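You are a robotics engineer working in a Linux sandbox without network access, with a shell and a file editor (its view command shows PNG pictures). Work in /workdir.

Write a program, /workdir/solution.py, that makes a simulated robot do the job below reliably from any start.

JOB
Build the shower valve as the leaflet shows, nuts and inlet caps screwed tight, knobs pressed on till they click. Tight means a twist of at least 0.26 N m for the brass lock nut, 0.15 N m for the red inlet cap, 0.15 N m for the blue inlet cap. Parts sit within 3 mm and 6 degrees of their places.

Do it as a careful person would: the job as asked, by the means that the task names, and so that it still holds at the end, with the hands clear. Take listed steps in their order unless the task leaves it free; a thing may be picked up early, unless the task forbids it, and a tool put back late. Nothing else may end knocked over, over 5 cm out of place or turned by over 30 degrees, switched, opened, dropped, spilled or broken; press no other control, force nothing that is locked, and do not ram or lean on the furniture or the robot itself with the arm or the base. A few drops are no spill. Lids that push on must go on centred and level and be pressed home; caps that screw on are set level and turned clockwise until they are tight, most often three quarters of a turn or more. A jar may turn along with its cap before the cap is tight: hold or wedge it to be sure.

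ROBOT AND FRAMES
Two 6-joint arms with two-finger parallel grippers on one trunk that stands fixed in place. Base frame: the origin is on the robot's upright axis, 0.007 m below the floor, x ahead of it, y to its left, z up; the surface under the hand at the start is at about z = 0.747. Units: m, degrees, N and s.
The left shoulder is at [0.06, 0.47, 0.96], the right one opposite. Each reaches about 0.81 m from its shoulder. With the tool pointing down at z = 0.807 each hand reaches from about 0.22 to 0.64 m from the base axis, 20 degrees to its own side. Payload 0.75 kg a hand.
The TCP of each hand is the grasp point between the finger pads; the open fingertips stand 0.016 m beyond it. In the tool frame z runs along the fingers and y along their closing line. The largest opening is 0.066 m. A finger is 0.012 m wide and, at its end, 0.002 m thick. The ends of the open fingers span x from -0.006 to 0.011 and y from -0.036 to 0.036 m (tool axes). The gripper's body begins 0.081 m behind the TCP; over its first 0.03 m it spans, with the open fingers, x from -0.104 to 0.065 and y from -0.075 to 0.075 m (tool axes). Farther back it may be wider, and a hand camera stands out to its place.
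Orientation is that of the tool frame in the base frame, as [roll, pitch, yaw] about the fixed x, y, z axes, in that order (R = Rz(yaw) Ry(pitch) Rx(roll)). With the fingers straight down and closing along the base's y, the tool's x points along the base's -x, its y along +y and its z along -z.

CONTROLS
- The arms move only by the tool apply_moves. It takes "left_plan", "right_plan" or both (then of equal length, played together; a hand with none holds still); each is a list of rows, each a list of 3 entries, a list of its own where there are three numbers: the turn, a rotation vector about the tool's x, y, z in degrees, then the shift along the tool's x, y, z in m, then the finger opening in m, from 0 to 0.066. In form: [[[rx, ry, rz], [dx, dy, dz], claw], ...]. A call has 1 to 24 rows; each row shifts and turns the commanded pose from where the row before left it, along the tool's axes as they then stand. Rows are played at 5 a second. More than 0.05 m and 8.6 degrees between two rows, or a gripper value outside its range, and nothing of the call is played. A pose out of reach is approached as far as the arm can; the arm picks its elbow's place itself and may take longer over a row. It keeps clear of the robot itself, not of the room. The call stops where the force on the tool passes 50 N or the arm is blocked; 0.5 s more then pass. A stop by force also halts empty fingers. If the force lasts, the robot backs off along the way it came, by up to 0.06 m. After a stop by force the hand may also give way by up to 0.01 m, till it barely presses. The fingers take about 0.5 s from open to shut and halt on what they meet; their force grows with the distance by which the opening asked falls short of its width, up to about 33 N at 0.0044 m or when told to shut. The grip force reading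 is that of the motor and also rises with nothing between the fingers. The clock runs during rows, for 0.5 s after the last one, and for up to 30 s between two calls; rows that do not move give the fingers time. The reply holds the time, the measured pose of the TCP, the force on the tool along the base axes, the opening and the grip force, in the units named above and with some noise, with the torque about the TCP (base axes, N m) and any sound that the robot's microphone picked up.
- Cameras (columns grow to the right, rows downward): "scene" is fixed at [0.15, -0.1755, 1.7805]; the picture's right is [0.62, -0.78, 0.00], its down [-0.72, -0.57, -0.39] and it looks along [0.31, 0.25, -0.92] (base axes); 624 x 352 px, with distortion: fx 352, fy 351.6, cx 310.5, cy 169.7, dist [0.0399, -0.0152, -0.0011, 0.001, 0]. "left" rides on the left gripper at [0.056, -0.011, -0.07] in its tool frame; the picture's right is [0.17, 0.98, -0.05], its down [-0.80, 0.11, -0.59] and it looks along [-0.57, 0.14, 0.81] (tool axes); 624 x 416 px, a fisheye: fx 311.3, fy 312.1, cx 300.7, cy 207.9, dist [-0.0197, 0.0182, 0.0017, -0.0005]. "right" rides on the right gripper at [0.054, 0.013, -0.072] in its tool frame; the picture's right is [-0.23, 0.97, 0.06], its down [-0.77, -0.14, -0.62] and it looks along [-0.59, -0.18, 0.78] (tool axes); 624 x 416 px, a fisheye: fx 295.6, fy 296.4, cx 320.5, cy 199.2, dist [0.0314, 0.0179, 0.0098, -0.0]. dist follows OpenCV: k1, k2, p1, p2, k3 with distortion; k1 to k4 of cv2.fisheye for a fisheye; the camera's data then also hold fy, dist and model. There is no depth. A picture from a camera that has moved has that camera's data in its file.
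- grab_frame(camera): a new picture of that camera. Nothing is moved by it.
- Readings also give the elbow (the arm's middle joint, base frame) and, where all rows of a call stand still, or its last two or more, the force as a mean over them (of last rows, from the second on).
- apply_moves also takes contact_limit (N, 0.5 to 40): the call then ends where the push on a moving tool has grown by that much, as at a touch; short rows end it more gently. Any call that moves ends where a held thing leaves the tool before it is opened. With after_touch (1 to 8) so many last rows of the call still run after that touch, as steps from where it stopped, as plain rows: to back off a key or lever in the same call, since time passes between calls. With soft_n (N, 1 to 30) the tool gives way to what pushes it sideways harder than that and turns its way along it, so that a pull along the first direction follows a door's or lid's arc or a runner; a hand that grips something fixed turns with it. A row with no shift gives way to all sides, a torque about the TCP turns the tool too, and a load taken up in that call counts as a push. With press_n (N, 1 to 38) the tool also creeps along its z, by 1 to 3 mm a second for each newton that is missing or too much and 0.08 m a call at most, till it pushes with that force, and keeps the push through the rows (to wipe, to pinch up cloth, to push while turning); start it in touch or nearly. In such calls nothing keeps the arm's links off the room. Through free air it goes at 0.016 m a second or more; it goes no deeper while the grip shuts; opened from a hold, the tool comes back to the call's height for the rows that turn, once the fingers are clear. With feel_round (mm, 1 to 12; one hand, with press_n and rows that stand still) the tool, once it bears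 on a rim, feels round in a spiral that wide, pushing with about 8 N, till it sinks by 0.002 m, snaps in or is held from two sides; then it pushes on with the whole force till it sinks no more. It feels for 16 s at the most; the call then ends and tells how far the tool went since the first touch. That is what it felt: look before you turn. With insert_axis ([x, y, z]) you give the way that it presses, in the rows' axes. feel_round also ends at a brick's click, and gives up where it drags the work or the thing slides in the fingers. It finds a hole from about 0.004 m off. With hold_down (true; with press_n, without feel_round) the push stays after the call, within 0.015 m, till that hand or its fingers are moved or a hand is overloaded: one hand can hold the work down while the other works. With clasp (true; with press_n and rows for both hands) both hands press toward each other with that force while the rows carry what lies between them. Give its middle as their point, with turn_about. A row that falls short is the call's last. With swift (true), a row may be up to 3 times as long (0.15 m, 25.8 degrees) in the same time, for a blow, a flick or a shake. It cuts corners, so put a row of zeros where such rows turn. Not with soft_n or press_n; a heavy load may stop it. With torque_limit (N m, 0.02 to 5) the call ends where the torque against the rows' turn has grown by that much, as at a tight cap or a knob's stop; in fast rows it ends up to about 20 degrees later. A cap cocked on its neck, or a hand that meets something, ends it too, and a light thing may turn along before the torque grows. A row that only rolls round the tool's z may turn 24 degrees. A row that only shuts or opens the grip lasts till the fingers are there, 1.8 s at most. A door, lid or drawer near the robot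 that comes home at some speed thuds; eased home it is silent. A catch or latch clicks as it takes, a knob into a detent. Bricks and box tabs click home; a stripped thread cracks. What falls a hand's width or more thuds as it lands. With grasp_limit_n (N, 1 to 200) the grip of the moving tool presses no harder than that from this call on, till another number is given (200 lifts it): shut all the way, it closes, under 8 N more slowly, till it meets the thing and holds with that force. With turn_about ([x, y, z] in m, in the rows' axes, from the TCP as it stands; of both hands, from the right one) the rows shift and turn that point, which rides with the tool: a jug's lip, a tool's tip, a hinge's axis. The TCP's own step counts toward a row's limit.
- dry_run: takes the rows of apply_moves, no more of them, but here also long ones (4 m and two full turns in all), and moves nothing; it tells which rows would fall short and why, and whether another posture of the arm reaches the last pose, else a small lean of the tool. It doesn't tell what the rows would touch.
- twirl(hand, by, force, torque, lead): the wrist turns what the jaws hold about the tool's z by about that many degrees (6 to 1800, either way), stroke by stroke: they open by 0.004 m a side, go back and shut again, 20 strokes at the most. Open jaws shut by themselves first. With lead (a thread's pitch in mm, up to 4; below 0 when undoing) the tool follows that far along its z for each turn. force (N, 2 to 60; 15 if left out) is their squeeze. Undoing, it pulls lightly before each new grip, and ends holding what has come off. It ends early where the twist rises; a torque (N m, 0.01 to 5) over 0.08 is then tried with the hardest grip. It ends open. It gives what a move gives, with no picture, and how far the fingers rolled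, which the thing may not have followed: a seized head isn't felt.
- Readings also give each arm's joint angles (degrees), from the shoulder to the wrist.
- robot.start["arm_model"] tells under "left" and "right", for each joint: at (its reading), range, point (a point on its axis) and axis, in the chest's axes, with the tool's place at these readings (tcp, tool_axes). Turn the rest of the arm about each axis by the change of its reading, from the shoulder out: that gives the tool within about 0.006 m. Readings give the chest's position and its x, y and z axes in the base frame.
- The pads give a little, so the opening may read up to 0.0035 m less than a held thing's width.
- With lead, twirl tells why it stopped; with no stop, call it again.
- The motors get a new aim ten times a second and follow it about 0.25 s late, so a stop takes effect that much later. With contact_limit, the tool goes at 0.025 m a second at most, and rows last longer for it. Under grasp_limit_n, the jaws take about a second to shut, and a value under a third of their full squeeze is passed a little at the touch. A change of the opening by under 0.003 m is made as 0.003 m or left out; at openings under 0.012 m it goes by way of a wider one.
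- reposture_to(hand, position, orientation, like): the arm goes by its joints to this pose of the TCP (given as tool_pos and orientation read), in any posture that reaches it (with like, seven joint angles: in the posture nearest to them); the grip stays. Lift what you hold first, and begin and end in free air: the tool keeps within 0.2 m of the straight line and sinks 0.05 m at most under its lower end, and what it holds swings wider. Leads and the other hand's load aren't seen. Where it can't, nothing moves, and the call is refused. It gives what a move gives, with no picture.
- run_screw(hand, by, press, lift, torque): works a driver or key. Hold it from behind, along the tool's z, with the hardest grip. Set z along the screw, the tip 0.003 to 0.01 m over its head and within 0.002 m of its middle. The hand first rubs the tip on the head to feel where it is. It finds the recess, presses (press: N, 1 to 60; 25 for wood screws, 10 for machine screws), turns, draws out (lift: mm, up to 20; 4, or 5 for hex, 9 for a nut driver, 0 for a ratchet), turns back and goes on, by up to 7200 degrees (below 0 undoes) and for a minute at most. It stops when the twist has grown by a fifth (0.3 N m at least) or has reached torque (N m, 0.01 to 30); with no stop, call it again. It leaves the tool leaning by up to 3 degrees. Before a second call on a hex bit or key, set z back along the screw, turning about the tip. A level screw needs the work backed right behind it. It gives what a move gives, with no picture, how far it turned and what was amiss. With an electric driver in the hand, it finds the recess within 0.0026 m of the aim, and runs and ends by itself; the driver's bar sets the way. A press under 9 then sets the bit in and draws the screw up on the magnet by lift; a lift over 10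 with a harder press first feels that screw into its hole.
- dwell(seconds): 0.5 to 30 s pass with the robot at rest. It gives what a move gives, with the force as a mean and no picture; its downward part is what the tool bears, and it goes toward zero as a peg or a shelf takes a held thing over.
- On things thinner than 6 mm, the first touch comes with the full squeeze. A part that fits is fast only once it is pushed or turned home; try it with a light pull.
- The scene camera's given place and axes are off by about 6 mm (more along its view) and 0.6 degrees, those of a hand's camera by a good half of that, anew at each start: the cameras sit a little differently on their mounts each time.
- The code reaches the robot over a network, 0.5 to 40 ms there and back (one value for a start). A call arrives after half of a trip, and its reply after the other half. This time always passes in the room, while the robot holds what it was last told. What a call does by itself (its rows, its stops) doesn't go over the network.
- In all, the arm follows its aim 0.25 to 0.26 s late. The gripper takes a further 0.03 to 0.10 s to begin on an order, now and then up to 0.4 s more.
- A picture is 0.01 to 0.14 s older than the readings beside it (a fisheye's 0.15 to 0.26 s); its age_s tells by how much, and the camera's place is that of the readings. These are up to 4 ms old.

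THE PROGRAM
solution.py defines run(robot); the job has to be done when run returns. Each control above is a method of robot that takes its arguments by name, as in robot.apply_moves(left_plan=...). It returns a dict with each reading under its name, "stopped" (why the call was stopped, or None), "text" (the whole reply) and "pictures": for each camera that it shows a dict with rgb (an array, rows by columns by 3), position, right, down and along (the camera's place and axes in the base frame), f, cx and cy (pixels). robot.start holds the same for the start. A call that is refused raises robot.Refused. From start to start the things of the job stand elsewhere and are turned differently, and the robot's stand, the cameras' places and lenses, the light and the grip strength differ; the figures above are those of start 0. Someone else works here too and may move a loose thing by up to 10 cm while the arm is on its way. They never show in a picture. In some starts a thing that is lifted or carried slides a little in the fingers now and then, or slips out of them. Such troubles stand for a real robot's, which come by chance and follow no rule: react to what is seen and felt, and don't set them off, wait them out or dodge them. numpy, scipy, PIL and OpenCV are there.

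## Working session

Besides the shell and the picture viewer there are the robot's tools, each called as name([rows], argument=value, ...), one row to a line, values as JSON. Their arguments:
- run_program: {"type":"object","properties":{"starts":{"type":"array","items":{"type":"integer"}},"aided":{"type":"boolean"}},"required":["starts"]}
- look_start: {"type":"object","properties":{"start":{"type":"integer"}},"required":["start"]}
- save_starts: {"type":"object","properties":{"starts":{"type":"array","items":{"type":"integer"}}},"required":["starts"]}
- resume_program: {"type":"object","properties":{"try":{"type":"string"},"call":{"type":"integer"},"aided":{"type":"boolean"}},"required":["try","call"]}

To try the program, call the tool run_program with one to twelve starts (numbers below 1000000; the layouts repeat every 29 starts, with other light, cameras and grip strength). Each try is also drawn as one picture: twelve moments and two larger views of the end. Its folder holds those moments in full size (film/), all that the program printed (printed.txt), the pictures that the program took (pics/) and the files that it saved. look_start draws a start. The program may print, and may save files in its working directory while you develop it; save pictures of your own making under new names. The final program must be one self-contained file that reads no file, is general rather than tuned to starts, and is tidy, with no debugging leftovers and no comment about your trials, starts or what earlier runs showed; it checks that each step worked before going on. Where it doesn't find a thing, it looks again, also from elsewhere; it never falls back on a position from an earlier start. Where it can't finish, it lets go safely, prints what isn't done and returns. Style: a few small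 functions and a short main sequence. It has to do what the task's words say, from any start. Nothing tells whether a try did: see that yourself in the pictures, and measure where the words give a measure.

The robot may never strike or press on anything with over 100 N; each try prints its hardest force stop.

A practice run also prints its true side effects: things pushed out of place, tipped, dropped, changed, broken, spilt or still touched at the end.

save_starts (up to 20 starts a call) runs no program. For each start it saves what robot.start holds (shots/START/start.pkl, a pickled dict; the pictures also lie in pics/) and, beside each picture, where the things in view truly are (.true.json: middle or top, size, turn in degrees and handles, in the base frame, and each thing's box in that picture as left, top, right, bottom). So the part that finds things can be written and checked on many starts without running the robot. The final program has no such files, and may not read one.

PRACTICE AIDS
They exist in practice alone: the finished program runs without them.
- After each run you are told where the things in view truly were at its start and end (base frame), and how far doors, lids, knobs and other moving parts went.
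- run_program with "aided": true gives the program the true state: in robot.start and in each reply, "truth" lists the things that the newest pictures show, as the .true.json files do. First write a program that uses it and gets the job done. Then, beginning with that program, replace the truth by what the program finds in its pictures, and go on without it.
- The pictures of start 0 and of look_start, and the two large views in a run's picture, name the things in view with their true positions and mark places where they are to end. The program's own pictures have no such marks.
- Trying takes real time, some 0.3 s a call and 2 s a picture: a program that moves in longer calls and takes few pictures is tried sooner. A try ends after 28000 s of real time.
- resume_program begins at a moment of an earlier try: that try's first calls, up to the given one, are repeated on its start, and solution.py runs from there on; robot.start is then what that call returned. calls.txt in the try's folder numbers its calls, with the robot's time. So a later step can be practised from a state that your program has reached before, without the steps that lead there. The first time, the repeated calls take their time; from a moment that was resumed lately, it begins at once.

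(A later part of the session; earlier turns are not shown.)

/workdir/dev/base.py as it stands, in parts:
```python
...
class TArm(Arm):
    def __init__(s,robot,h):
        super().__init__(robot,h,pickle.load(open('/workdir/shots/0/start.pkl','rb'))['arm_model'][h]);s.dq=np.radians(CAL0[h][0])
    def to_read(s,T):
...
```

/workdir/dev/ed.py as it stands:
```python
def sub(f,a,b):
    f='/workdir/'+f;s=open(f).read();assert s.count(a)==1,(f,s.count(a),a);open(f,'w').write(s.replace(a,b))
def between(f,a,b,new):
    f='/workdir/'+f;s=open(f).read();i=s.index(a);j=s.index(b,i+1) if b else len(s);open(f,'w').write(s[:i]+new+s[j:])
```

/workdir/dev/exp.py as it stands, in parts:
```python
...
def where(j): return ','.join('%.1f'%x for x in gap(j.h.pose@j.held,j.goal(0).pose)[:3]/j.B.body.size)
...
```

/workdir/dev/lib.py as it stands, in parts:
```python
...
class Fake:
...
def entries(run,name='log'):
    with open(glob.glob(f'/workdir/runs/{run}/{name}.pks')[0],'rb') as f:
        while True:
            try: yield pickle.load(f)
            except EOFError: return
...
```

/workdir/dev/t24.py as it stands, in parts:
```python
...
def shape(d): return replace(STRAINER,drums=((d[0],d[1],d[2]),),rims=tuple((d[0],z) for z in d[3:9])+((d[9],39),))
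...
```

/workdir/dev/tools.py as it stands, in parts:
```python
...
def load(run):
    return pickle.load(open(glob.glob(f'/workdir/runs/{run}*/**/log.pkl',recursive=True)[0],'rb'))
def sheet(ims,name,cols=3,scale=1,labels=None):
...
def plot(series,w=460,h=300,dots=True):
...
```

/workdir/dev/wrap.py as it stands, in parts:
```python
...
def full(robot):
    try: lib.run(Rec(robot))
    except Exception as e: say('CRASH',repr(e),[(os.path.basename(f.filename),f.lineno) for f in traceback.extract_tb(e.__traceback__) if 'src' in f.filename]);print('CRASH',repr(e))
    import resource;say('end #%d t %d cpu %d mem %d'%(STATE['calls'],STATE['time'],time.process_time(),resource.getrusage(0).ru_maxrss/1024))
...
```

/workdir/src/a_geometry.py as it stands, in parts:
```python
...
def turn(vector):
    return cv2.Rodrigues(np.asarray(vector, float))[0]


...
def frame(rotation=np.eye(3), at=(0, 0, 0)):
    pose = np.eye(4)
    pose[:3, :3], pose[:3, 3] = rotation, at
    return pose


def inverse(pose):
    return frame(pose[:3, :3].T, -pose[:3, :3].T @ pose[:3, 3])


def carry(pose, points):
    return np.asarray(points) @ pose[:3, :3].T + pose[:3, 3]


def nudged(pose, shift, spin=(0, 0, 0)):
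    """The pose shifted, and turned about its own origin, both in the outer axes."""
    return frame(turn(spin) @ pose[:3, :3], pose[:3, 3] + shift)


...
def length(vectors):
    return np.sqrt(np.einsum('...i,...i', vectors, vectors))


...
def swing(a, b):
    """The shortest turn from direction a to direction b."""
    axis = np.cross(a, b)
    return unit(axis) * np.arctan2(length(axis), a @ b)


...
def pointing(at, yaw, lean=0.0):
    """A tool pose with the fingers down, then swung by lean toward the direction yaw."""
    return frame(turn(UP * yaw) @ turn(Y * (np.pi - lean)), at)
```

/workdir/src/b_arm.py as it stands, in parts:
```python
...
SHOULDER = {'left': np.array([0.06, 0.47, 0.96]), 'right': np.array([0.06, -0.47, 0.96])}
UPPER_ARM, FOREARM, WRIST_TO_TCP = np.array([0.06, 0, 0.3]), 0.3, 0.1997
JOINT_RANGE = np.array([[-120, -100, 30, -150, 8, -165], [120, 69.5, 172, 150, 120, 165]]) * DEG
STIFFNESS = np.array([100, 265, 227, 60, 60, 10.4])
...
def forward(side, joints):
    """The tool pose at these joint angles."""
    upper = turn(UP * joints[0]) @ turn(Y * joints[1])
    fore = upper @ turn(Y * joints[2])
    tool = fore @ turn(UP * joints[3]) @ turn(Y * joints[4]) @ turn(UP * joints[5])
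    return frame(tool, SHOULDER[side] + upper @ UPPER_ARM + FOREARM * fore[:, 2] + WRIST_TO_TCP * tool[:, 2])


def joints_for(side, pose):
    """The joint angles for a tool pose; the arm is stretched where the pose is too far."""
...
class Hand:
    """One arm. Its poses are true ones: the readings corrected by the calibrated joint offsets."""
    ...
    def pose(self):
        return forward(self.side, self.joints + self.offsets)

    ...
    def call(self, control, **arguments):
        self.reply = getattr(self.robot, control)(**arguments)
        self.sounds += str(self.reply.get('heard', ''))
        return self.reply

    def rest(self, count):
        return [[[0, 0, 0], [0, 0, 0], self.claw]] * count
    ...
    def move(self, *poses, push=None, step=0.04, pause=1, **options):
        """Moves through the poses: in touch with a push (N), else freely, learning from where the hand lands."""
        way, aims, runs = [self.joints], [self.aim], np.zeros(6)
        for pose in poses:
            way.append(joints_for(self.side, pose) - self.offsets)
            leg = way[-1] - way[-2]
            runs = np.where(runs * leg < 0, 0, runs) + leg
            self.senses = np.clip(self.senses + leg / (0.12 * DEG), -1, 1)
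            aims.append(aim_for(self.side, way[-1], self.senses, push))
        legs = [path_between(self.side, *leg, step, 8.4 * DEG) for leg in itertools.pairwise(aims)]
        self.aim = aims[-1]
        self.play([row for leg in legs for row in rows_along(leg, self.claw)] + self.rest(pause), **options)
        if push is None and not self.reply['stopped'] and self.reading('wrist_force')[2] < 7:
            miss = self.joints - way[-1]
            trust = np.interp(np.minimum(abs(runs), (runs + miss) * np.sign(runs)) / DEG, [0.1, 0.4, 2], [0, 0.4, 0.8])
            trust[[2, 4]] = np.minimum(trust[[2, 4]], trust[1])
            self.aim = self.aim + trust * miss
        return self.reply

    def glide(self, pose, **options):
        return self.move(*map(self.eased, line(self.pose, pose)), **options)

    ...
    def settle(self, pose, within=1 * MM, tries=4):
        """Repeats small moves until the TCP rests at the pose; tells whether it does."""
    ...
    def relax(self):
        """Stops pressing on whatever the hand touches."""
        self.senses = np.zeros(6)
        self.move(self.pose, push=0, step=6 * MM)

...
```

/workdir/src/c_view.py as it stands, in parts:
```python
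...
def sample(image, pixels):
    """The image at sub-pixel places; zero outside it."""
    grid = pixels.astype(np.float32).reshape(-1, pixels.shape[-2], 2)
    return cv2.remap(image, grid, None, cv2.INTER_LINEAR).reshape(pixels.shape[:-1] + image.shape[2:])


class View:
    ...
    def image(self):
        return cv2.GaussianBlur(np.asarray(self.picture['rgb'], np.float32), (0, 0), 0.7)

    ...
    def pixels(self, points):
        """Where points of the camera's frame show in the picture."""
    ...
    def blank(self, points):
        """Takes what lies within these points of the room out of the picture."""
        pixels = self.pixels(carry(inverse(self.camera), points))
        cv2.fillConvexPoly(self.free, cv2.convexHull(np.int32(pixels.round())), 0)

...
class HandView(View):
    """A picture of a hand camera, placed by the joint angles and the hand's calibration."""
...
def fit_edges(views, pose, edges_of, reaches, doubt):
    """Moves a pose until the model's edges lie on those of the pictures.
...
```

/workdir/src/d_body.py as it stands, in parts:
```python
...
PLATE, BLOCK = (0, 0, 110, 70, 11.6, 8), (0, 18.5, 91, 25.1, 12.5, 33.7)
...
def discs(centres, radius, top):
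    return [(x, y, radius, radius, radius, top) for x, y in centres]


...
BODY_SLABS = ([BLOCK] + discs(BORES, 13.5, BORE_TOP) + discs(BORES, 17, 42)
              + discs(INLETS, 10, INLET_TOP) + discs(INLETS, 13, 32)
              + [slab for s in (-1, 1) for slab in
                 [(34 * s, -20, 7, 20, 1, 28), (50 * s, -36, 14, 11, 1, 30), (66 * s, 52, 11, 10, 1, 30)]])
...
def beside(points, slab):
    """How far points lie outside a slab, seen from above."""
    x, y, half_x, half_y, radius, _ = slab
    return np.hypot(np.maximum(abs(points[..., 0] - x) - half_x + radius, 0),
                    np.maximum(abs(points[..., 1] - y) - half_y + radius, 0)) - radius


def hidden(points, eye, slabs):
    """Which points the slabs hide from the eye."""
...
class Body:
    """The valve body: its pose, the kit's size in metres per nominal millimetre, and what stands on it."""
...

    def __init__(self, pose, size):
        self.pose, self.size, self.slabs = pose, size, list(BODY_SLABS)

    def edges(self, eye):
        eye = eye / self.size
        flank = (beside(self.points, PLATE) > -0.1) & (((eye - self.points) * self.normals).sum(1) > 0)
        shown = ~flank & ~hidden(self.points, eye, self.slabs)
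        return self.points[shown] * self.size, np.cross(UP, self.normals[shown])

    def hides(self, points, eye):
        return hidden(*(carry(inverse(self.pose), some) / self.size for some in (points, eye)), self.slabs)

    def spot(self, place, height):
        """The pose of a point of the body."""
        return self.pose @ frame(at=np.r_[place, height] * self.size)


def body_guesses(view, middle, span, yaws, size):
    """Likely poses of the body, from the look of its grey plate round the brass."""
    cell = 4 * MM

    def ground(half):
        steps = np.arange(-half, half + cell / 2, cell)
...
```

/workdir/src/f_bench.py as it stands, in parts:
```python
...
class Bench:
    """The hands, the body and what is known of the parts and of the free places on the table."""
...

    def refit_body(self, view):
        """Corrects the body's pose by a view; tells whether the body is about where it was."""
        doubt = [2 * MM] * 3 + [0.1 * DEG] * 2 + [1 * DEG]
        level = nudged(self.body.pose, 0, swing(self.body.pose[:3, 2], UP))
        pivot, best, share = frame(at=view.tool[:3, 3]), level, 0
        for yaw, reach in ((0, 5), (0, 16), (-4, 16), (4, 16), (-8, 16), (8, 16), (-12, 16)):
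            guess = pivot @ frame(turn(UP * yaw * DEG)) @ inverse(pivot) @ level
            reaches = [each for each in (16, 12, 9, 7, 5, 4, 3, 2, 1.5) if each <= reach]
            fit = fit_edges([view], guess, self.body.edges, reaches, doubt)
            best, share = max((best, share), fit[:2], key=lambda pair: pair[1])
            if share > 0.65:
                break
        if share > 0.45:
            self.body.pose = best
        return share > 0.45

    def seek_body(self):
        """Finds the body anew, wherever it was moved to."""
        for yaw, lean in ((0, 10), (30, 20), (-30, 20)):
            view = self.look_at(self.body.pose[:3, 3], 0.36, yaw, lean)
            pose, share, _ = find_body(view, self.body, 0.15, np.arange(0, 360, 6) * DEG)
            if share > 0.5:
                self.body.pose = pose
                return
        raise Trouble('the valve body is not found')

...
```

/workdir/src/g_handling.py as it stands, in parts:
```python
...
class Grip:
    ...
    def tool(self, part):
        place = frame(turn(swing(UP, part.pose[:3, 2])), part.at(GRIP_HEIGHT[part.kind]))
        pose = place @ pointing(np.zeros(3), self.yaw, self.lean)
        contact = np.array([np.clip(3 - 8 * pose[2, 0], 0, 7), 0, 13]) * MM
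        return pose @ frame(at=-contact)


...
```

run_program(starts=[0])

```text
start 0: the program ran to its end; ended at 201 s after 214 calls; force stops 0; side effects: none; picture: runs/032_start0/film.png
truly, at the start (base frame, m): shower valve body middle [0.425, 0.056, 0.775], turned -16.0 degrees; flow cartridge middle [0.682, 0.405, 0.784], turned -157.0 degrees; chrome sleeve middle [0.416, -0.236, 0.778], turned 49.0 degrees; trim ring middle [0.357, -0.177, 0.76], turned -148.0 degrees; thermostat cartridge middle [0.635, 0.36, 0.792], turned -172.0 degrees; chrome sleeve middle [0.642, -0.321, 0.769], turned 0.0 degrees; trim ring middle [0.314, -0.253, 0.76], turned -167.0 degrees; flow cartridge middle [0.657, 0.249, 0.784], turned -14.0 degrees; chrome sleeve middle [0.49, -0.384, 0.778], turned 104.0 degrees; trim ring middle [0.3, -0.323, 0.76], turned -73.0 degrees; temperature stop ring middle [0.417, 0.398, 0.761], turned -18.0 degrees; inlet strainer middle [0.465, 0.261, 0.775], turned 91.0 degrees; inlet strainer middle [0.486, 0.364, 0.775], turned 51.0 degrees; brass lock nut middle [0.441, 0.307, 0.763], turned 52.0 degrees; flow knob middle [0.47, -0.185, 0.769], turned 83.0 degrees; brass lock nut middle [0.4, 0.243, 0.763], turned -112.0 degrees
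truly, at the end (base frame, m): shower valve body middle [0.425, 0.056, 0.775], turned -16.0 degrees; flow cartridge middle [0.682, 0.405, 0.784], turned -157.0 degrees; chrome sleeve middle [0.416, -0.236, 0.778], turned 49.0 degrees; trim ring middle [0.357, -0.177, 0.76], turned -148.0 degrees; thermostat cartridge middle [0.635, 0.36, 0.792], turned -172.0 degrees; chrome sleeve middle [0.642, -0.321, 0.769], turned 0.0 degrees; trim ring middle [0.314, -0.253, 0.76], turned -167.0 degrees; flow cartridge middle [0.657, 0.249, 0.784], turned -14.0 degrees; chrome sleeve middle [0.49, -0.384, 0.778], turned 104.0 degrees; trim ring middle [0.3, -0.323, 0.76], turned -73.0 degrees; temperature stop ring middle [0.417, 0.398, 0.761], turned -18.0 degrees; inlet strainer middle [0.465, 0.261, 0.775], turned 91.0 degrees; inlet strainer middle [0.486, 0.364, 0.775], turned 51.0 degrees; brass lock nut middle [0.441, 0.307, 0.763], turned 52.0 degrees; flow knob middle [0.47, -0.185, 0.769], turned 83.0 degrees; brass lock nut middle [0.4, 0.243, 0.763], turned -112.0 degrees
```

```bash
cd /workdir/dev && python - <<'E'
from lib import *
o=np.load('/workdir/runs/032_start0/o.npy');n=np.arange(len(o));e=o[:,1:7]-o[:,7:13]
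sheet([plot([np.c_[n,e[:,0]],np.c_[n,e[:,5]],np.c_[n,o[:,0]/20]],w=1400,h=330),plot([np.c_[n,e[:,1]-e[0,1]],np.c_[n,e[:,2]],np.c_[n,e[:,3]],np.c_[n,e[:,4]]],w=1400,h=330)],'a',cols=1)
E
```

```text
(no output)
```

View /workdir/tmp/a.png

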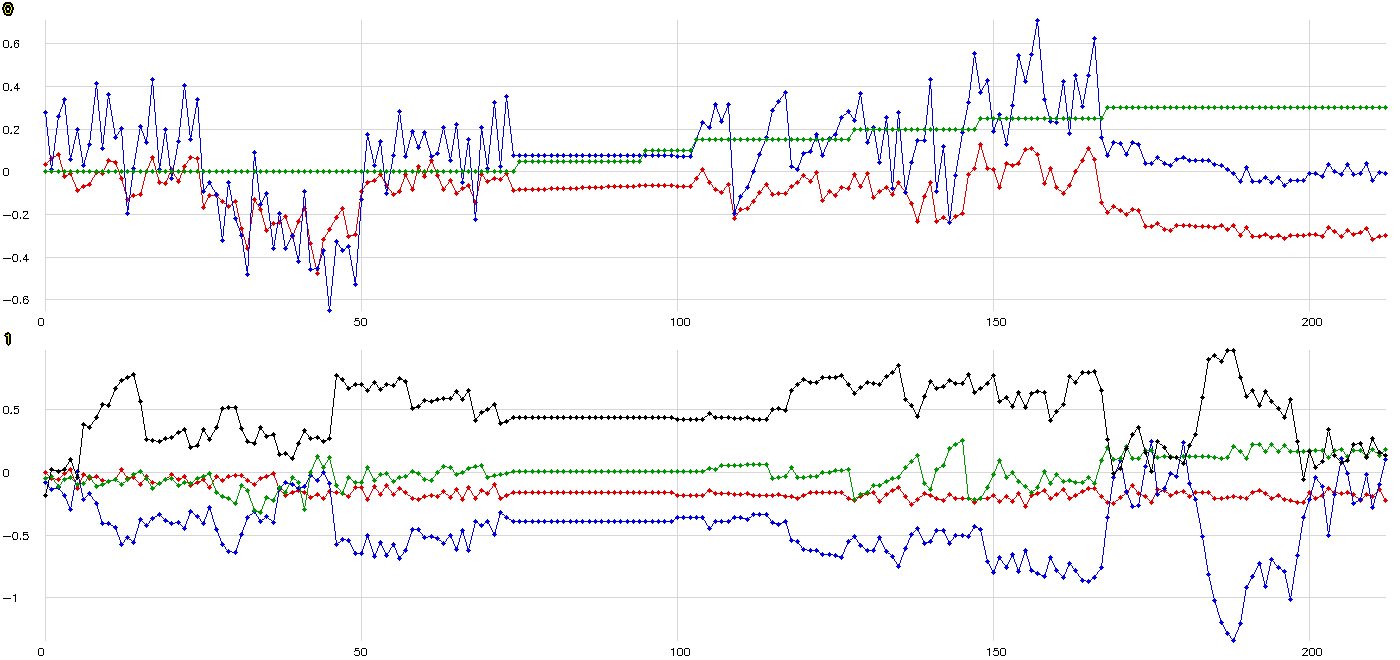

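```bash
cd /workdir/dev && cp -r ../src ../tmp/src_031 && cat > t33.py <<'E'
from lib import *
import lib
st=pickle.load(open('/workdir/shots/0/start.pkl','rb'))
class Sim:
    def __init__(s,seed):
        s.r=np.random.default_rng(seed);s.start=st;s.q=joints_for('left',frame(Rotation.from_euler('xyz',st['left_orientation'],degrees=True).as_matrix(),st['left_tool_pos']))
        s.c=forward('left',s.q-[0,0.8*DEG,0,0,0,0]);s.n=np.zeros(6);s.calls=0;s.sag=s.fr=0
    def apply_moves(s,left_plan):
        s.calls+=1
        for a,d,_ in left_plan:
            s.c=s.c@frame(turn(np.array(a)*DEG),d)
            if length(np.array(d,float))>1e-4 or length(np.array(a,float))>0.03: s.n=0.8*s.n+0.6*s.r.normal(size=6)*np.repeat([0.9*MM,0.17*DEG],3)
            q=joints_for('left',nudged(s.c,s.n[:3],s.n[3:]));t=length((carry(s.c,-0.15*UP)-SHOULDER['left'])[:2])-0.5
            fr=np.array([0.11,1.19+1.6*t+s.fr,0.38,0.14,0.18,0.15])*DEG;q[1]+=(1.45+3.1*t+s.sag)*DEG;s.q=s.q.clip(q-fr,q+fr)
        p=forward('left',s.q)
        return dict(stopped=None,left_tool_pos=p[:3,3],left_orientation=Rotation.from_matrix(p[:3,:3]).as_euler('xyz',degrees=True),left_wrist_force=[0,0,0])
def test():
  for dist,lean in ((0.4,0),(0.55,0),(0.68,36)):
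    S=Sim(1);h=Hand(S,'left');E=[];L=[];N=[];Z=[];r=np.random.default_rng(0)
    for i in range(60):
        S.sag,S.fr=r.normal(size=2)*[0.25,0.1]
        b=r.uniform(-1,0);p=pointing(SHOULDER['left']+[dist*np.cos(b),dist*np.sin(b),-0.14],b,lean*DEG)
        h.move(pointing([0.35,0.3,0.95],0));h.move(nudged(p,UP*0.04));n=S.calls;h.settle(p);N.append(S.calls-n);E.append(gap(h.pose,p)[:3]@turn(UP*b)/MM)
        for k in range(4):
            z=h.pose[2,3];h.move(nudged(p,UP*(z-p[2,3]-5*MM)),push=0,step=4*MM);L.append(gap(h.pose,p)[:3]@turn(UP*b)/MM);L[-1][2]=(h.pose[2,3]-z)/MM+5
        a=h.pose;h.relax();Z.append(length(gap(h.pose,a)[:3])/MM)
    f=lambda E:(np.sqrt(np.mean(np.square(E),0)),np.percentile(np.abs(E),97,0))
    print(dist,'settle',*f(E),'n %.1f'%np.mean(N),'lower',*f(L),'relax %.1f %.1f'%f(Z))
test()
E
python t33.py; python - <<'E'
from ed import *
between('src/b_arm.py',"            trust = np.interp(np.minimum(abs(runs)","        return self.reply\n\n    def glide","""            trust = np.interp(min(abs(run), (run + miss[1]) * np.sign(run)) / DEG, [0.1, 0.4, 2], [0, 0.4, 0.8])
            miss[1] = trust / 0.3 * (miss[1] + miss[2] / 2) - miss[2] / 2
            self.aim = self.aim + 0.3 * miss
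""")
sub('src/b_arm.py',"way, aims, runs = [self.joints], [self.aim], np.zeros(6)","way, aims, run = [self.joints], [self.aim], 0")
sub('src/b_arm.py',"runs = np.where(runs * leg < 0, 0, runs) + leg","run = leg[1] + run * (run * leg[1] >= 0)")
E
python t33.py;  python - <<'E'
from ed import *
between('src/b_arm.py',"        for _ in range(tries):\n            self.glide(pose, step=0.008)","        return False","""        target = pose
        for _ in range(tries):
            self.glide(target, step=0.008)
            miss = gap(pose, self.pose)
            if length(miss[:2]) < within and abs(miss[2]) < 1.3 * within:
                return True
            target = nudged(target, 0.4 * miss[:3])
""")
E
python t33.py
```

```text
0.4 settle [0.94 0.8  0.63] [1.96 1.62 1.25] n 2.9 lower [0.99 0.9  1.26] [1.97 1.77 2.5 ] relax 1.1 2.3
0.55 settle [1.3  0.84 1.62] [1.6  1.62 3.32] n 2.9 lower [1.32 0.91 1.92] [2.47 2.09 5.  ] relax 2.0 4.2
0.68 settle [1.06 0.99 1.86] [2.76 2.27 4.64] n 3.1 lower [1.29 0.98 2.6 ] [2.7  2.17 5.36] relax 3.2 7.7
0.4 settle [0.76 0.46 0.78] [1.63 1.04 1.66] n 2.6 lower [0.85 0.74 1.02] [1.88 1.78 2.21] relax 1.0 2.3
0.55 settle [0.53 0.49 0.91] [0.95 0.92 1.88] n 2.5 lower [0.91 0.67 1.65] [1.96 1.7  3.44] relax 2.3 5.3
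0.68 settle [0.64 0.58 1.15] [1.45 1.08 2.2 ] n 2.7 lower [0.94 0.79 2.4 ] [1.93 1.65 4.71] relax 2.4 4.8
0.4 settle [0.68 0.6  0.88] [1.75 1.34 1.86] n 2.5 lower [0.81 0.62 1.24] [1.76 1.38 2.59] relax 0.9 1.7
0.55 settle [0.66 0.55 1.08] [1.46 1.   2.3 ] n 2.8 lower [0.94 0.69 1.62] [1.94 1.47 3.61] relax 2.1 5.0
0.68 settle [0.69 0.72 1.05] [1.42 1.57 2.4 ] n 2.8 lower [0.95 0.82 2.29] [2.09 1.57 5.  ] relax 2.2 5.0
```

```bash
cd /workdir/dev && python - <<'E'
from ed import *
between('src/b_arm.py',"        target = pose\n","        return False","""        for _ in range(tries):
            self.glide(pose, step=0.008)
            miss = gap(pose, self.pose)
            if length(miss[:2]) < within and abs(miss[2]) < 1.3 * within:
                return True
""")
E
cat > tw.py <<'E'
"""tw.py runglob: twist readings of all tightenings"""
from lib import *
import re
ims=[];lab=[]
for d in [d for g in sys.argv[1:] for d in sorted(glob.glob(f'/workdir/runs/{g}'))]:
    for m in re.finditer(r'^(\d+)t .*?\n(.*?)(?=^\d+t? [a-z]|\Z)',open(d+'/dev.txt').read(),re.S|re.M):
        S=[];n=0
        for s in m.group(2).split('|w'):
            t=[(int(a),float(b)) for a,b in re.findall(r'(?<![\d,.])(\d+):(-?\d\.\d\d)\b',s)]
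            if t:
                a=np.unwrap([x for x,_ in t],period=360);x=n+a[0]-a+10;n=x[-1];S.append(np.c_[x,[y for _,y in t]])
        if S: ims.append(plot(S+[[[0,-0.1]],[[1300,0.7]]],w=300,h=170,dots=False));lab.append('        %s/%s %s'%(d.split('start')[1],m.group(1),' '.join(re.findall(r'stroke (\w)\w+ (\d+) lean (\d+)',m.group(2))[0])))
sheet(ims,'a',cols=5,labels=lab)
E
python tw.py 029_start0 031_start10 031_start2? 031_start3 031_start8
```

```text
Traceback (most recent call last):
  File "/workdir/dev/tw.py", line 12, in <module>
    if S: ims.append(plot(S+[[[0,-0.1]],[[1300,0.7]]],w=300,h=170,dots=False));lab.append('        %s/%s %s'%(d.split('start')[1],m.group(1),' '.join(re.findall(r'stroke (\w)\w+ (\d+) lean (\d+)',m.group(2))[0])))
                                                                                                                                                      ~~~~~~~~~~~~~~~~~~~~~~~~~~~~~~~~~~~~~~~~~~~~~~~~~~~~~~~~~^^^
IndexError: list index out of range
```

View /workdir/tmp/a.png

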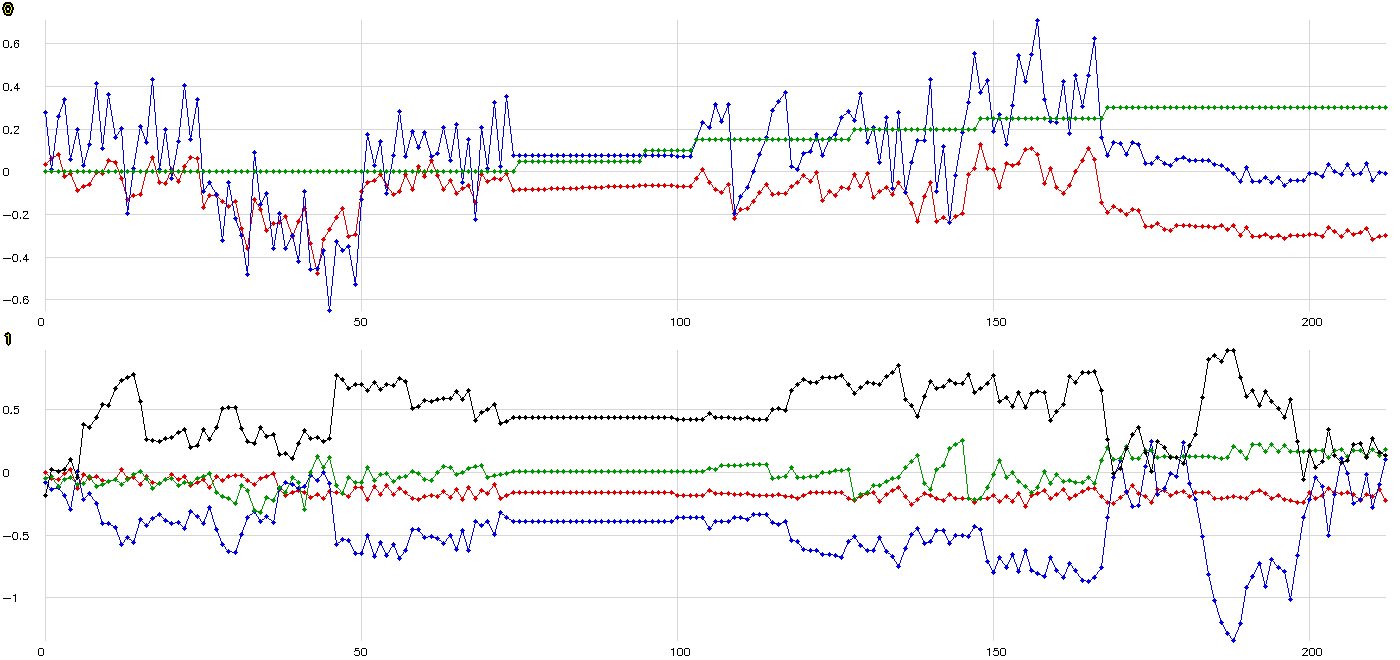

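```bash
cd /workdir/dev && python tw.py 031_start10 '031_start2?' 031_start3 031_start8
```

```text
(no output)
```

View /workdir/tmp/a.png

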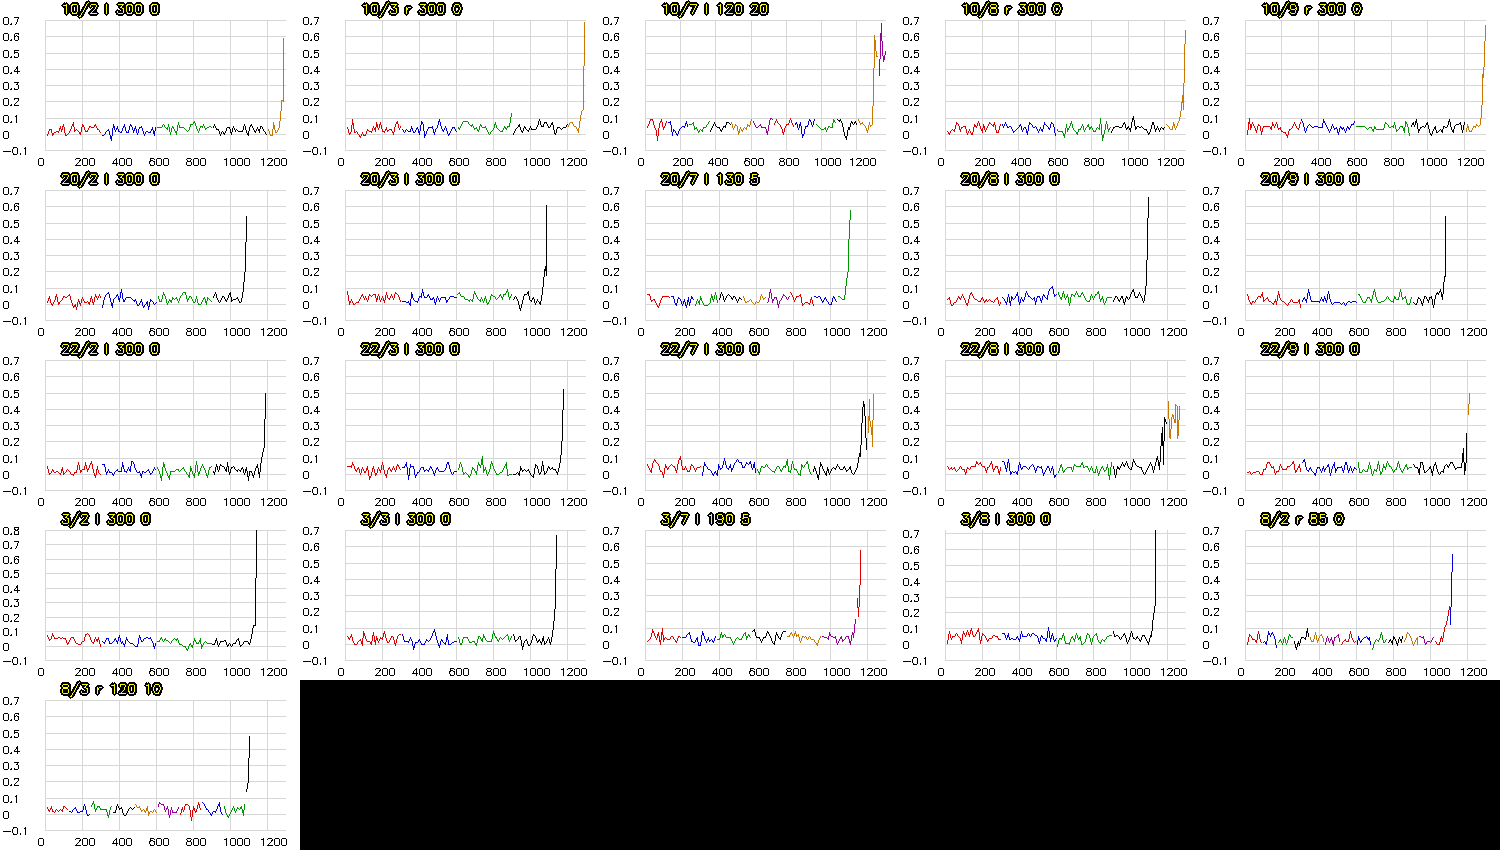

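```bash
cd /workdir/dev && python - <<'E'
from ed import *
sub('src/b_arm.py',"[120, 69.5, 172","[120, 67, 172")
sub('src/c_view.py','''    grid = pixels.astype(np.float32).reshape(-1, pixels.shape[-2], 2)
    return cv2.remap(image, grid, None, cv2.INTER_LINEAR).reshape(pixels.shape[:-1] + image.shape[2:])
''','''    shape = pixels.shape[:-1] + image.shape[2:]
    if not pixels.size:
        return np.zeros(shape)
    return cv2.remap(image, np.float32(pixels).reshape(-1, pixels.shape[-2], 2), None, cv2.INTER_LINEAR).reshape(shape)
''')
between('src/d_body.py',"    def __init__(self, pose, size):","    def hides(self, points, eye):",'''    def __init__(self, pose, size):
        self.pose, self.size, self.fittings = pose, size, {}

    @property
    def slabs(self):
        return BODY_SLABS + [slab for (kind, place), height in self.fittings.items()
                             for radius, _, top in kind.drums for slab in discs([place], radius, height + top)]

    def edges(self, eye):
        eye = eye / self.size
        flank = (beside(self.points, PLATE) > -0.1) & (((eye - self.points) * self.normals).sum(1) > 0)
        edges = [np.c_[self.points, np.cross(UP, self.normals)][~flank]]
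        feet = [(kind, np.r_[place, height]) for (kind, place), height in self.fittings.items()]
        for kind, foot in feet:
            points, tangents = kind.edges(eye - foot)
            edges.append(np.c_[points + foot, tangents][::2])
        edges = np.concatenate(edges)
        for kind, foot in feet[::-1]:
            edges = edges[~kind.hides(edges[:, :3] - foot, eye - foot)]
        return np.hsplit(edges[~hidden(edges[:, :3], eye, BODY_SLABS)] * np.repeat([self.size, 1], 3), 2)

''')
E
cat > t34.py <<'E'
from lib import *
import re
U=np.array([MM,MM,MM,DEG,DEG,DEG])
def cases(run):
    marks=[(int(c),int(i),t) for i,t,c in re.findall(r'^(\d+)(t?) [a-z ]+#(\d+)',open(f'/workdir/runs/{run}/dev.txt').read(),re.M)]
    F={f['call']:f for f in entries(run,'fits')};Bs=list(entries(run,'bodies'));E={e['call']:e for e in entries(run)}
    for b in Bs:
        e=dict(E[b['call']]);e['picture']=dict(e['picture'],rgb=cv2.imread(f"/workdir/runs/{run}/seen/{e['call']}.bmp"));v=HandView(e['picture'],Fake(e),e['joints'],e['opening']);v.e=e;v.rgb=e['picture']['rgb']
        _,i,t=[m for m in marks if m[0]<b['call']][-1];f=F.get(b['call'])
        if f and f['who']=='inspect': v.blank(f['fit'].skin)
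        body=Body(b['before'],b['body'].size);body.fittings={(s.kind,s.place):s.height-4.5*bool(s.twist) for s in LEAFLET[:i]}
        yield v,body,b['body'],i,t,f
if __name__=='__main__':
  for s in (10,20,22):
    R={};t0=time.time()
    for v,body,old,i,t,f in cases(f'031_start{s}'):
        if t or f['who']!='inspect': continue
        p,sh,_=fit_edges([v],old.pose,body.edges,(5,4,3,2,1.5),[2*MM]*3+[0.1*DEG]*2+[DEG]);x=np.r_[LEAFLET[i].place,60]*body.size
        R.setdefault(i,[]).append('%.2f/%.1f'%(sh,length(carry(p,x)-carry(old.pose,x))/MM))
    print(s,round(time.time()-t0),'; '.join('%d: %s'%(i,' '.join(r)) for i,r in R.items()))
E
timeout 500 python t34.py
```

```text
10 2 0: 0.86/0.0 0.83/0.0; 1: 0.73/0.1 0.70/0.1; 2: 0.66/0.1 0.73/0.1; 3: 0.67/0.1 0.66/0.0; 4: 0.65/0.2 0.56/0.4; 5: 0.68/0.5 0.73/0.4; 6: 0.70/0.4 0.72/1.4; 7: 0.73/1.1 0.69/1.2; 8: 0.68/0.6 0.68/1.1; 9: 0.69/0.6 0.68/1.7; 10: 0.73/0.7 0.75/0.7; 11: 0.68/0.8 0.79/0.2 0.65/0.6 0.75/0.1; 12: 0.72/0.2 0.65/0.4; 13: 0.64/0.4 0.60/0.4; 14: 0.71/0.6 0.59/0.3; 15: 0.61/0.6 0.59/0.7; 16: 0.58/0.6 0.58/0.8; 17: 0.53/0.5 0.54/0.5; 18: 0.64/0.8 0.65/0.9; 19: 0.62/0.6 0.59/0.8
20 2 0: 0.79/0.1 0.73/0.1; 1: 0.80/0.1 0.79/0.1; 2: 0.64/0.9 0.62/0.5 0.66/0.4 0.66/0.5 0.61/0.2 0.66/0.2 0.69/0.2 0.67/0.2 0.55/0.5 0.60/0.8; 3: 0.72/0.2 0.78/0.1; 4: 0.75/0.2 0.77/0.3; 5: 0.78/0.2 0.76/0.2; 6: 0.74/0.1 0.76/0.3; 7: 0.72/0.3 0.71/0.6; 8: 0.77/0.5 0.71/0.5; 9: 0.75/0.2 0.75/0.5; 10: 0.79/0.7 0.77/0.7; 11: 0.80/0.5 0.80/0.8; 12: 0.67/2.0 0.69/1.2; 13: 0.66/0.3 0.77/0.5; 14: 0.70/0.7 0.72/1.1; 15: 0.58/1.3 0.62/1.1; 16: 0.53/2.0 0.61/0.5; 17: 0.47/1.4 0.51/2.2; 18: 0.59/2.3 0.57/1.3; 19: 0.61/1.5 0.62/0.7
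22 2 0: 0.85/0.1 0.83/0.1; 1: 0.69/0.1 0.64/0.1; 2: 0.72/0.0 0.76/0.1; 3: 0.68/0.2 0.70/0.3; 4: 0.79/0.5 0.77/0.6; 5: 0.71/0.4 0.71/0.4; 6: 0.77/0.5 0.77/0.7; 7: 0.79/0.9 0.79/0.7; 8: 0.74/0.6 0.72/0.6; 9: 0.70/0.7 0.71/0.9; 10: 0.69/0.8 0.73/0.4; 11: 0.79/1.0 0.78/0.8; 12: 0.75/0.9 0.64/1.6; 13: 0.63/1.1 0.53/0.9; 14: 0.58/0.5 0.60/0.9; 15: 0.59/0.8 0.56/0.6; 16: 0.65/0.7 0.57/1.1; 17: 0.48/0.6 0.40/1.0; 18: 0.49/1.1 0.45/1.3; 19: 0.55/0.7 0.55/0.7
```

```bash
cd /workdir/dev && cat > t35.py <<'E'
from t34 import *
ims=[];lab=[]
for s,want in ((10,(4,5)),(20,(17,)),(22,(17,))):
    R={}
    for v,body,old,i,t,f in cases(f'031_start{s}'):
        if t or f['who']!='inspect': continue
        if i in want and len(ims)<6 and (s!=10 or f['span']<5*MM):
            p,sh,_=fit_edges([v],old.pose,body.edges,(5,4,3,2,1.5),[2*MM]*3+[0.1*DEG]*2+[DEG])
            im=v.rgb.copy();rel=inverse(v.camera)@p
            for q in v.pixels(carry(rel,body.edges(inverse(rel)[:3,3])[0])): cv2.circle(im,tuple(np.int32(q.round())),0,(0,255,0))
            ims.append(im[:300,60:560]);lab.append(f'{s} {i} #{v.e["call"]} %.2f'%sh)
sheet(ims,'a',cols=3,labels=lab)
E
python t35.py; for s in 10 20 22; do grep -A1 '^  insp' ../runs/031_start$s/dev.txt | grep body | awk '{printf "%s ",$3}'; echo; done
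```

```text
0.86 0.83 0.81 0.77 0.83 0.83 0.79 0.77 0.70 0.54 0.74 0.70 0.76 0.71 0.83 0.76 0.85 0.78 0.80 0.76 0.89 0.87 0.88 0.80 0.88 0.74 0.86 0.87 0.77 0.78 0.84 0.74 0.83 0.85 0.76 0.81 0.82 0.81 0.90 0.90 0.84 0.83 
0.79 0.73 0.80 0.80 0.72 0.65 0.67 0.67 0.76 0.76 0.79 0.77 0.66 0.66 0.78 0.78 0.77 0.81 0.83 0.81 0.83 0.82 0.81 0.85 0.85 0.82 0.84 0.86 0.94 0.95 0.94 0.92 0.72 0.79 0.73 0.82 0.90 0.88 0.73 0.90 0.64 0.73 0.68 0.71 0.80 0.78 0.70 0.82 
0.84 0.83 0.77 0.73 0.79 0.77 0.75 0.73 0.81 0.82 0.79 0.83 0.78 0.75 0.89 0.91 0.86 0.89 0.80 0.83 0.91 0.93 0.94 0.93 0.85 0.77 0.88 0.56 0.86 0.85 0.83 0.83 0.87 0.85 0.57 0.27 0.84 0.85 0.87 0.85 
```

View /workdir/tmp/a.png

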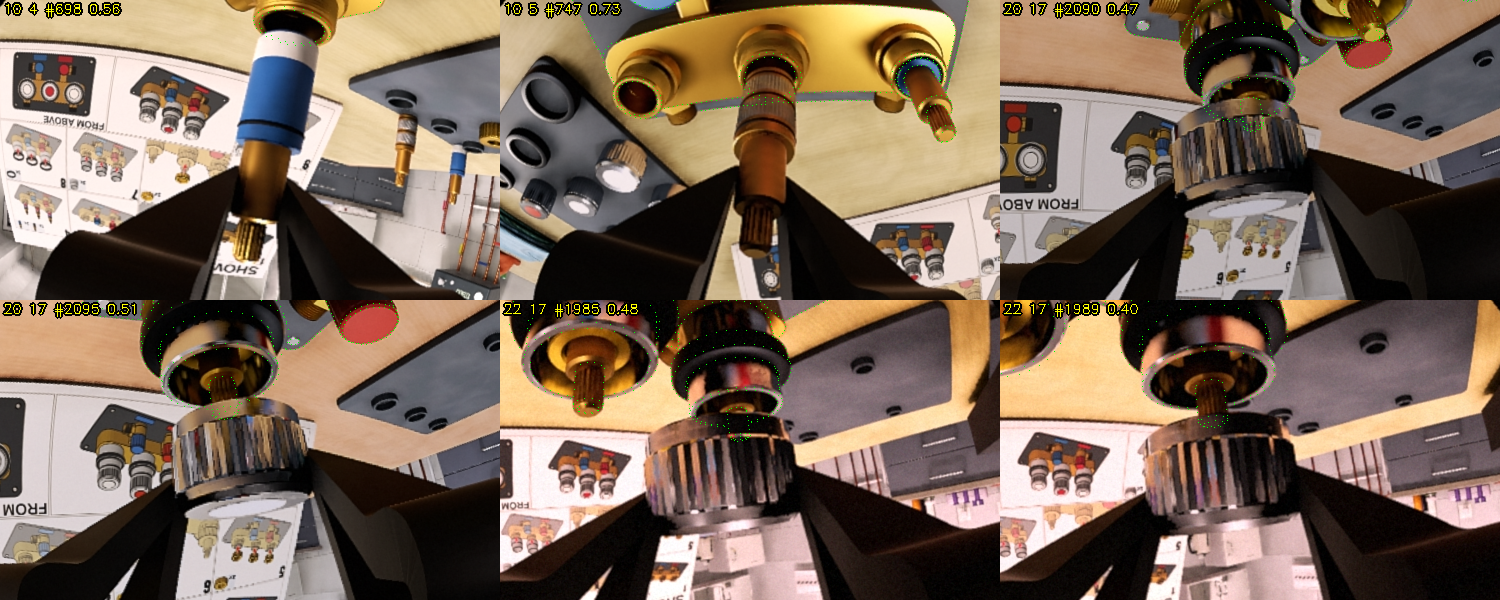

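```bash
cd /workdir/dev && python - <<'E'
from ed import *
between('src/d_body.py',"    def edges(self, eye):\n        eye = eye / self.size","    def hides(self, points, eye):",'''    def edges(self, eye):
        eye = eye / self.size
        flank = (beside(self.points, PLATE) > -0.1) & (((eye - self.points) * self.normals).sum(1) > 0)
        shown = ~flank & ~hidden(self.points, eye, self.slabs)
        return self.points[shown] * self.size, np.cross(UP, self.normals[shown])

    def all_edges(self, eye):
        """The edges of the body together with those of its fittings."""
        edges, feet = [np.hstack(self.edges(eye))], [(kind, np.r_[at, z]) for (kind, at), z in self.fittings.items()]
        for kind, foot in feet:
            points, tangents = (column[::2] for column in kind.edges(eye / self.size - foot))
            shown = ~hidden(points + foot, eye / self.size, BODY_SLABS)
            edges.append(np.c_[(points + foot) * self.size, tangents][shown])
        edges = np.concatenate(edges)
        for kind, foot in feet:
            edges = edges[~kind.hides(edges[:, :3] / self.size - foot, eye / self.size - foot)]
        return np.hsplit(edges, 2)

''')
between('src/f_bench.py',"    def refit_body(self, view):","    def seek_body(self):",'''    def refit_body(self, view):
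        """Corrects the body's pose by a view; tells whether the body is about where it was."""
        def fit(edges, yaw, reach):
            guess = frame(at=pivot) @ frame(turn(UP * yaw * DEG)) @ frame(at=-pivot) @ level
            reaches = [each for each in (16, 12, 9, 7, 5, 4, 3, 2, 1.5) if each <= reach]
            pose, share, _ = fit_edges([view], guess, edges, reaches, [2 * MM] * 3 + [0.1 * DEG] * 2 + [1 * DEG])
            return share - abs(gap(pose, level)) @ [3, 3, 15, 0, 0, 0.6], pose

        level, pivot = nudged(self.body.pose, 0, swing(self.body.pose[:3, 2], UP)), view.tool[:3, 3]
        starts = [(0, 5)] + [(yaw, 16) for yaw in (0, -4, 4, -8, 8, -12)]
        merit, pose = fit(self.body.edges, *starts[0])
        if merit < 0.62:
            merit, pose = max((fit(self.body.all_edges, *start) for start in starts), key=lambda pair: pair[0])
        if merit > 0.3:
            self.body.pose = pose
        return merit > 0.3

''')
E
cat > t36.py <<'E'
from t34 import *
B=Bench.__new__(Bench)
def tr(e):
    t=[t for t in e['truth'] or [] if 'body' in t['name']];return np.r_[np.array(t[0]['centre'][:2])/MM,t[0]['yaw']] if t else np.full(3,np.nan)
ims=[];lab=[]
for run,want,tt in (('031_start7',2,'t'),('031_start10',7,'t'),('031_start10',4,''),('031_start22',17,'')):
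    last=None;print(run,want)
    for v,body,old,i,t,f in cases(run):
        if i!=want or t!=tt: continue
        s=LEAFLET[i]
        if t or f['who']!='inspect': body.fittings[s.kind,s.place]=s.height-(4 if i==7 else 1 if t else 0)
        if last is None: last=first=body.pose;t0=tr(v.e)
        body.pose=last;B.body=body;c=time.time();ok=B.refit_body(v);last=body.pose
        sh=fit_edges([v],last,body.all_edges,(1.5,),[0.1*MM]*6)[1]
        print('  ',v.e['call'],ok,'%.2f'%sh,(gap(last,first)/U)[[0,1,5,2]].round(1),'true',tr(v.e)-t0,'%.1fs'%(time.time()-c))
        if i==2:
            im=v.rgb.copy();rel=inverse(v.camera)@last
            for q in v.pixels(carry(rel,body.all_edges(inverse(rel)[:3,3])[0])): cv2.circle(im,tuple(np.int32(q.round())),1,(0,255,0),-1)
            ims.append(im[:200,60:500]);lab.append(v.e['call'])
sheet(ims,'a',cols=3,labels=lab)
E
python t36.py
```

```text
031_start7 2
   320 True 0.52 [0.4 0.3 0.1 0.7] true [0. 0. 0.] 0.4s
   327 True 0.46 [ 1.5 -1.7 -0.2  1.2] true [0. 0. 0.] 0.4s
   348 True 0.46 [ 2.4 -1.   1.5  0.9] true [1. 2. 0.] 0.4s
   369 False 0.15 [ 2.4 -1.   1.5  0.9] true [16. -3.  2.] 0.4s
   393 False 0.18 [ 2.4 -1.   1.5  0.9] true [13. -4.  4.] 0.5s
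   416 True 0.53 [11.5 -3.7  5.6 -0.4] true [11. -3.  6.] 0.4s
   438 True 0.51 [12.5 -7.9  4.1 -0.5] true [12. -7.  4.] 0.4s
   461 True 0.55 [13.3 -7.7  5.4 -0.9] true [12. -7.  5.] 0.4s
   482 False 0.17 [13.3 -7.7  5.4 -0.9] true [ 29. -20.  -1.] 0.4s
   503 False 0.14 [13.3 -7.7  5.4 -0.9] true [ 30. -21.  -1.] 0.4s
   524 False 0.15 [13.3 -7.7  5.4 -0.9] true [ 30. -21.  -1.] 0.4s
   546 False 0.25 [13.3 -7.7  5.4 -0.9] true [ 26. -30.   1.] 0.4s
   567 False 0.07 [13.3 -7.7  5.4 -0.9] true [ 38. -60.  -5.] 0.4s
   588 False 0.13 [13.3 -7.7  5.4 -0.9] true [ 38. -60.  -5.] 0.4s
   609 False 0.14 [13.3 -7.7  5.4 -0.9] true [ 38. -60.  -5.] 0.4s
   630 False 0.08 [13.3 -7.7  5.4 -0.9] true [ 38. -60.  -5.] 0.4s
   651 False 0.14 [13.3 -7.7  5.4 -0.9] true [ 38. -60.  -5.] 0.4s
   672 False 0.12 [13.3 -7.7  5.4 -0.9] true [ 38. -60.  -5.] 0.4s
   693 False 0.12 [13.3 -7.7  5.4 -0.9] true [ 38. -60.  -5.] 0.4s
031_start10 7
   870 True 0.57 [ 0.  -0.3 -0.   0.2] true [0. 0. 0.] 0.0s
   875 True 0.48 [ 0.2 -0.6  0.1  0.1] true [0. 0. 0.] 0.0s
   895 True 0.47 [ 0.  -0.5  0.2  0.1] true [0. 0. 0.] 0.0s
   916 True 0.45 [-0.2 -0.6  0.1  0.1] true [0. 0. 0.] 0.0s
   936 True 0.46 [-0.5 -0.5  0.2  0.3] true [0. 0. 0.] 0.0s
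   956 True 0.46 [-0.8 -0.2  0.4  0.1] true [0. 1. 0.] 0.0s
   976 True 0.46 [-1.1  0.   0.6 -0. ] true [-1.  1.  1.] 0.0s
   997 True 0.48 [-1.2 -0.1  0.5 -0. ] true [-1.  1.  1.] 0.0s
   1017 True 0.48 [-1.5  0.2  0.8  0.1] true [-1.  1.  1.] 0.0s
   1037 True 0.47 [-1.5  0.1  0.7  0.1] true [-1.  1.  1.] 0.0s
   1057 True 0.48 [-1.5  0.1  0.7 -0. ] true [-1.  1.  1.] 0.0s
   1077 True 0.49 [-2.7  0.5  1.2  0.1] true [-2.  2.  1.] 0.0s
   1091 True 0.57 [-2.6  1.1  1.   0.3] true [-2.  1.  1.] 0.0s
   1094 True 0.53 [-2.7  1.2  1.   0.6] true [-2.  1.  1.] 0.0s
   1097 True 0.50 [-2.5  0.8  1.   0.5] true [-2.  1.  1.] 0.0s
   1100 True 0.53 [-2.4  1.   1.1  0.5] true [-2.  1.  1.] 0.0s
   1103 True 0.46 [-2.6  0.6  1.2  0.3] true [-2.  1.  1.] 0.0s
   1109 True 0.52 [-2.6  0.8  1.2  0. ] true [-2.  1.  1.] 0.0s
   1114 True 0.54 [-2.8  1.1  1.2  0.1] true [-2.  2.  1.] 0.0s
   1117 True 0.48 [-3.3  1.2  1.3  0.5] true [-3.  2.  1.] 0.0s
   1120 True 0.58 [-7.1  4.4 -0.6  1. ] true [-6.  5.  0.] 0.8s
   1123 True 0.61 [-10.2   7.8  -2.8   0.9] true [-9.  8. -3.] 0.8s
   1126 True 0.55 [-9.9  7.7 -2.6  0.5] true [-9.  8. -3.] 0.0s
   1129 True 0.54 [-9.9  7.8 -2.6  0.1] true [-9.  8. -3.] 0.0s
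   1132 True 0.57 [-9.8  7.7 -2.7  0.3] true [-9.  8. -3.] 0.0s
   1135 True 0.54 [-9.6  7.9 -2.7  0.2] true [-9.  8. -3.] 0.0s
031_start10 4
   694 True 0.63 [ 0.5  0.1  0.1 -0.4] true [0. 0. 0.] 0.0s
   698 True 0.48 [-0.3 -0.2  0.1  0.2] true [0. 0. 0.] 0.5s
   727 True 0.58 [ 0.4 -0.2 -0.  -0.1] true [ 0. -1.  0.] 0.0s
031_start22 17
   1985 True 0.48 [ 0.6  0.1 -0.7  0.1] true [0. 0. 0.] 1.3s
   1989 True 0.43 [-0.1 -0.2 -1.1  0.4] true [0. 0. 0.] 1.3s
   2009 True 0.40 [ 1.4  1.  -0.5 -0.6] true [1. 2. 0.] 1.4s
```

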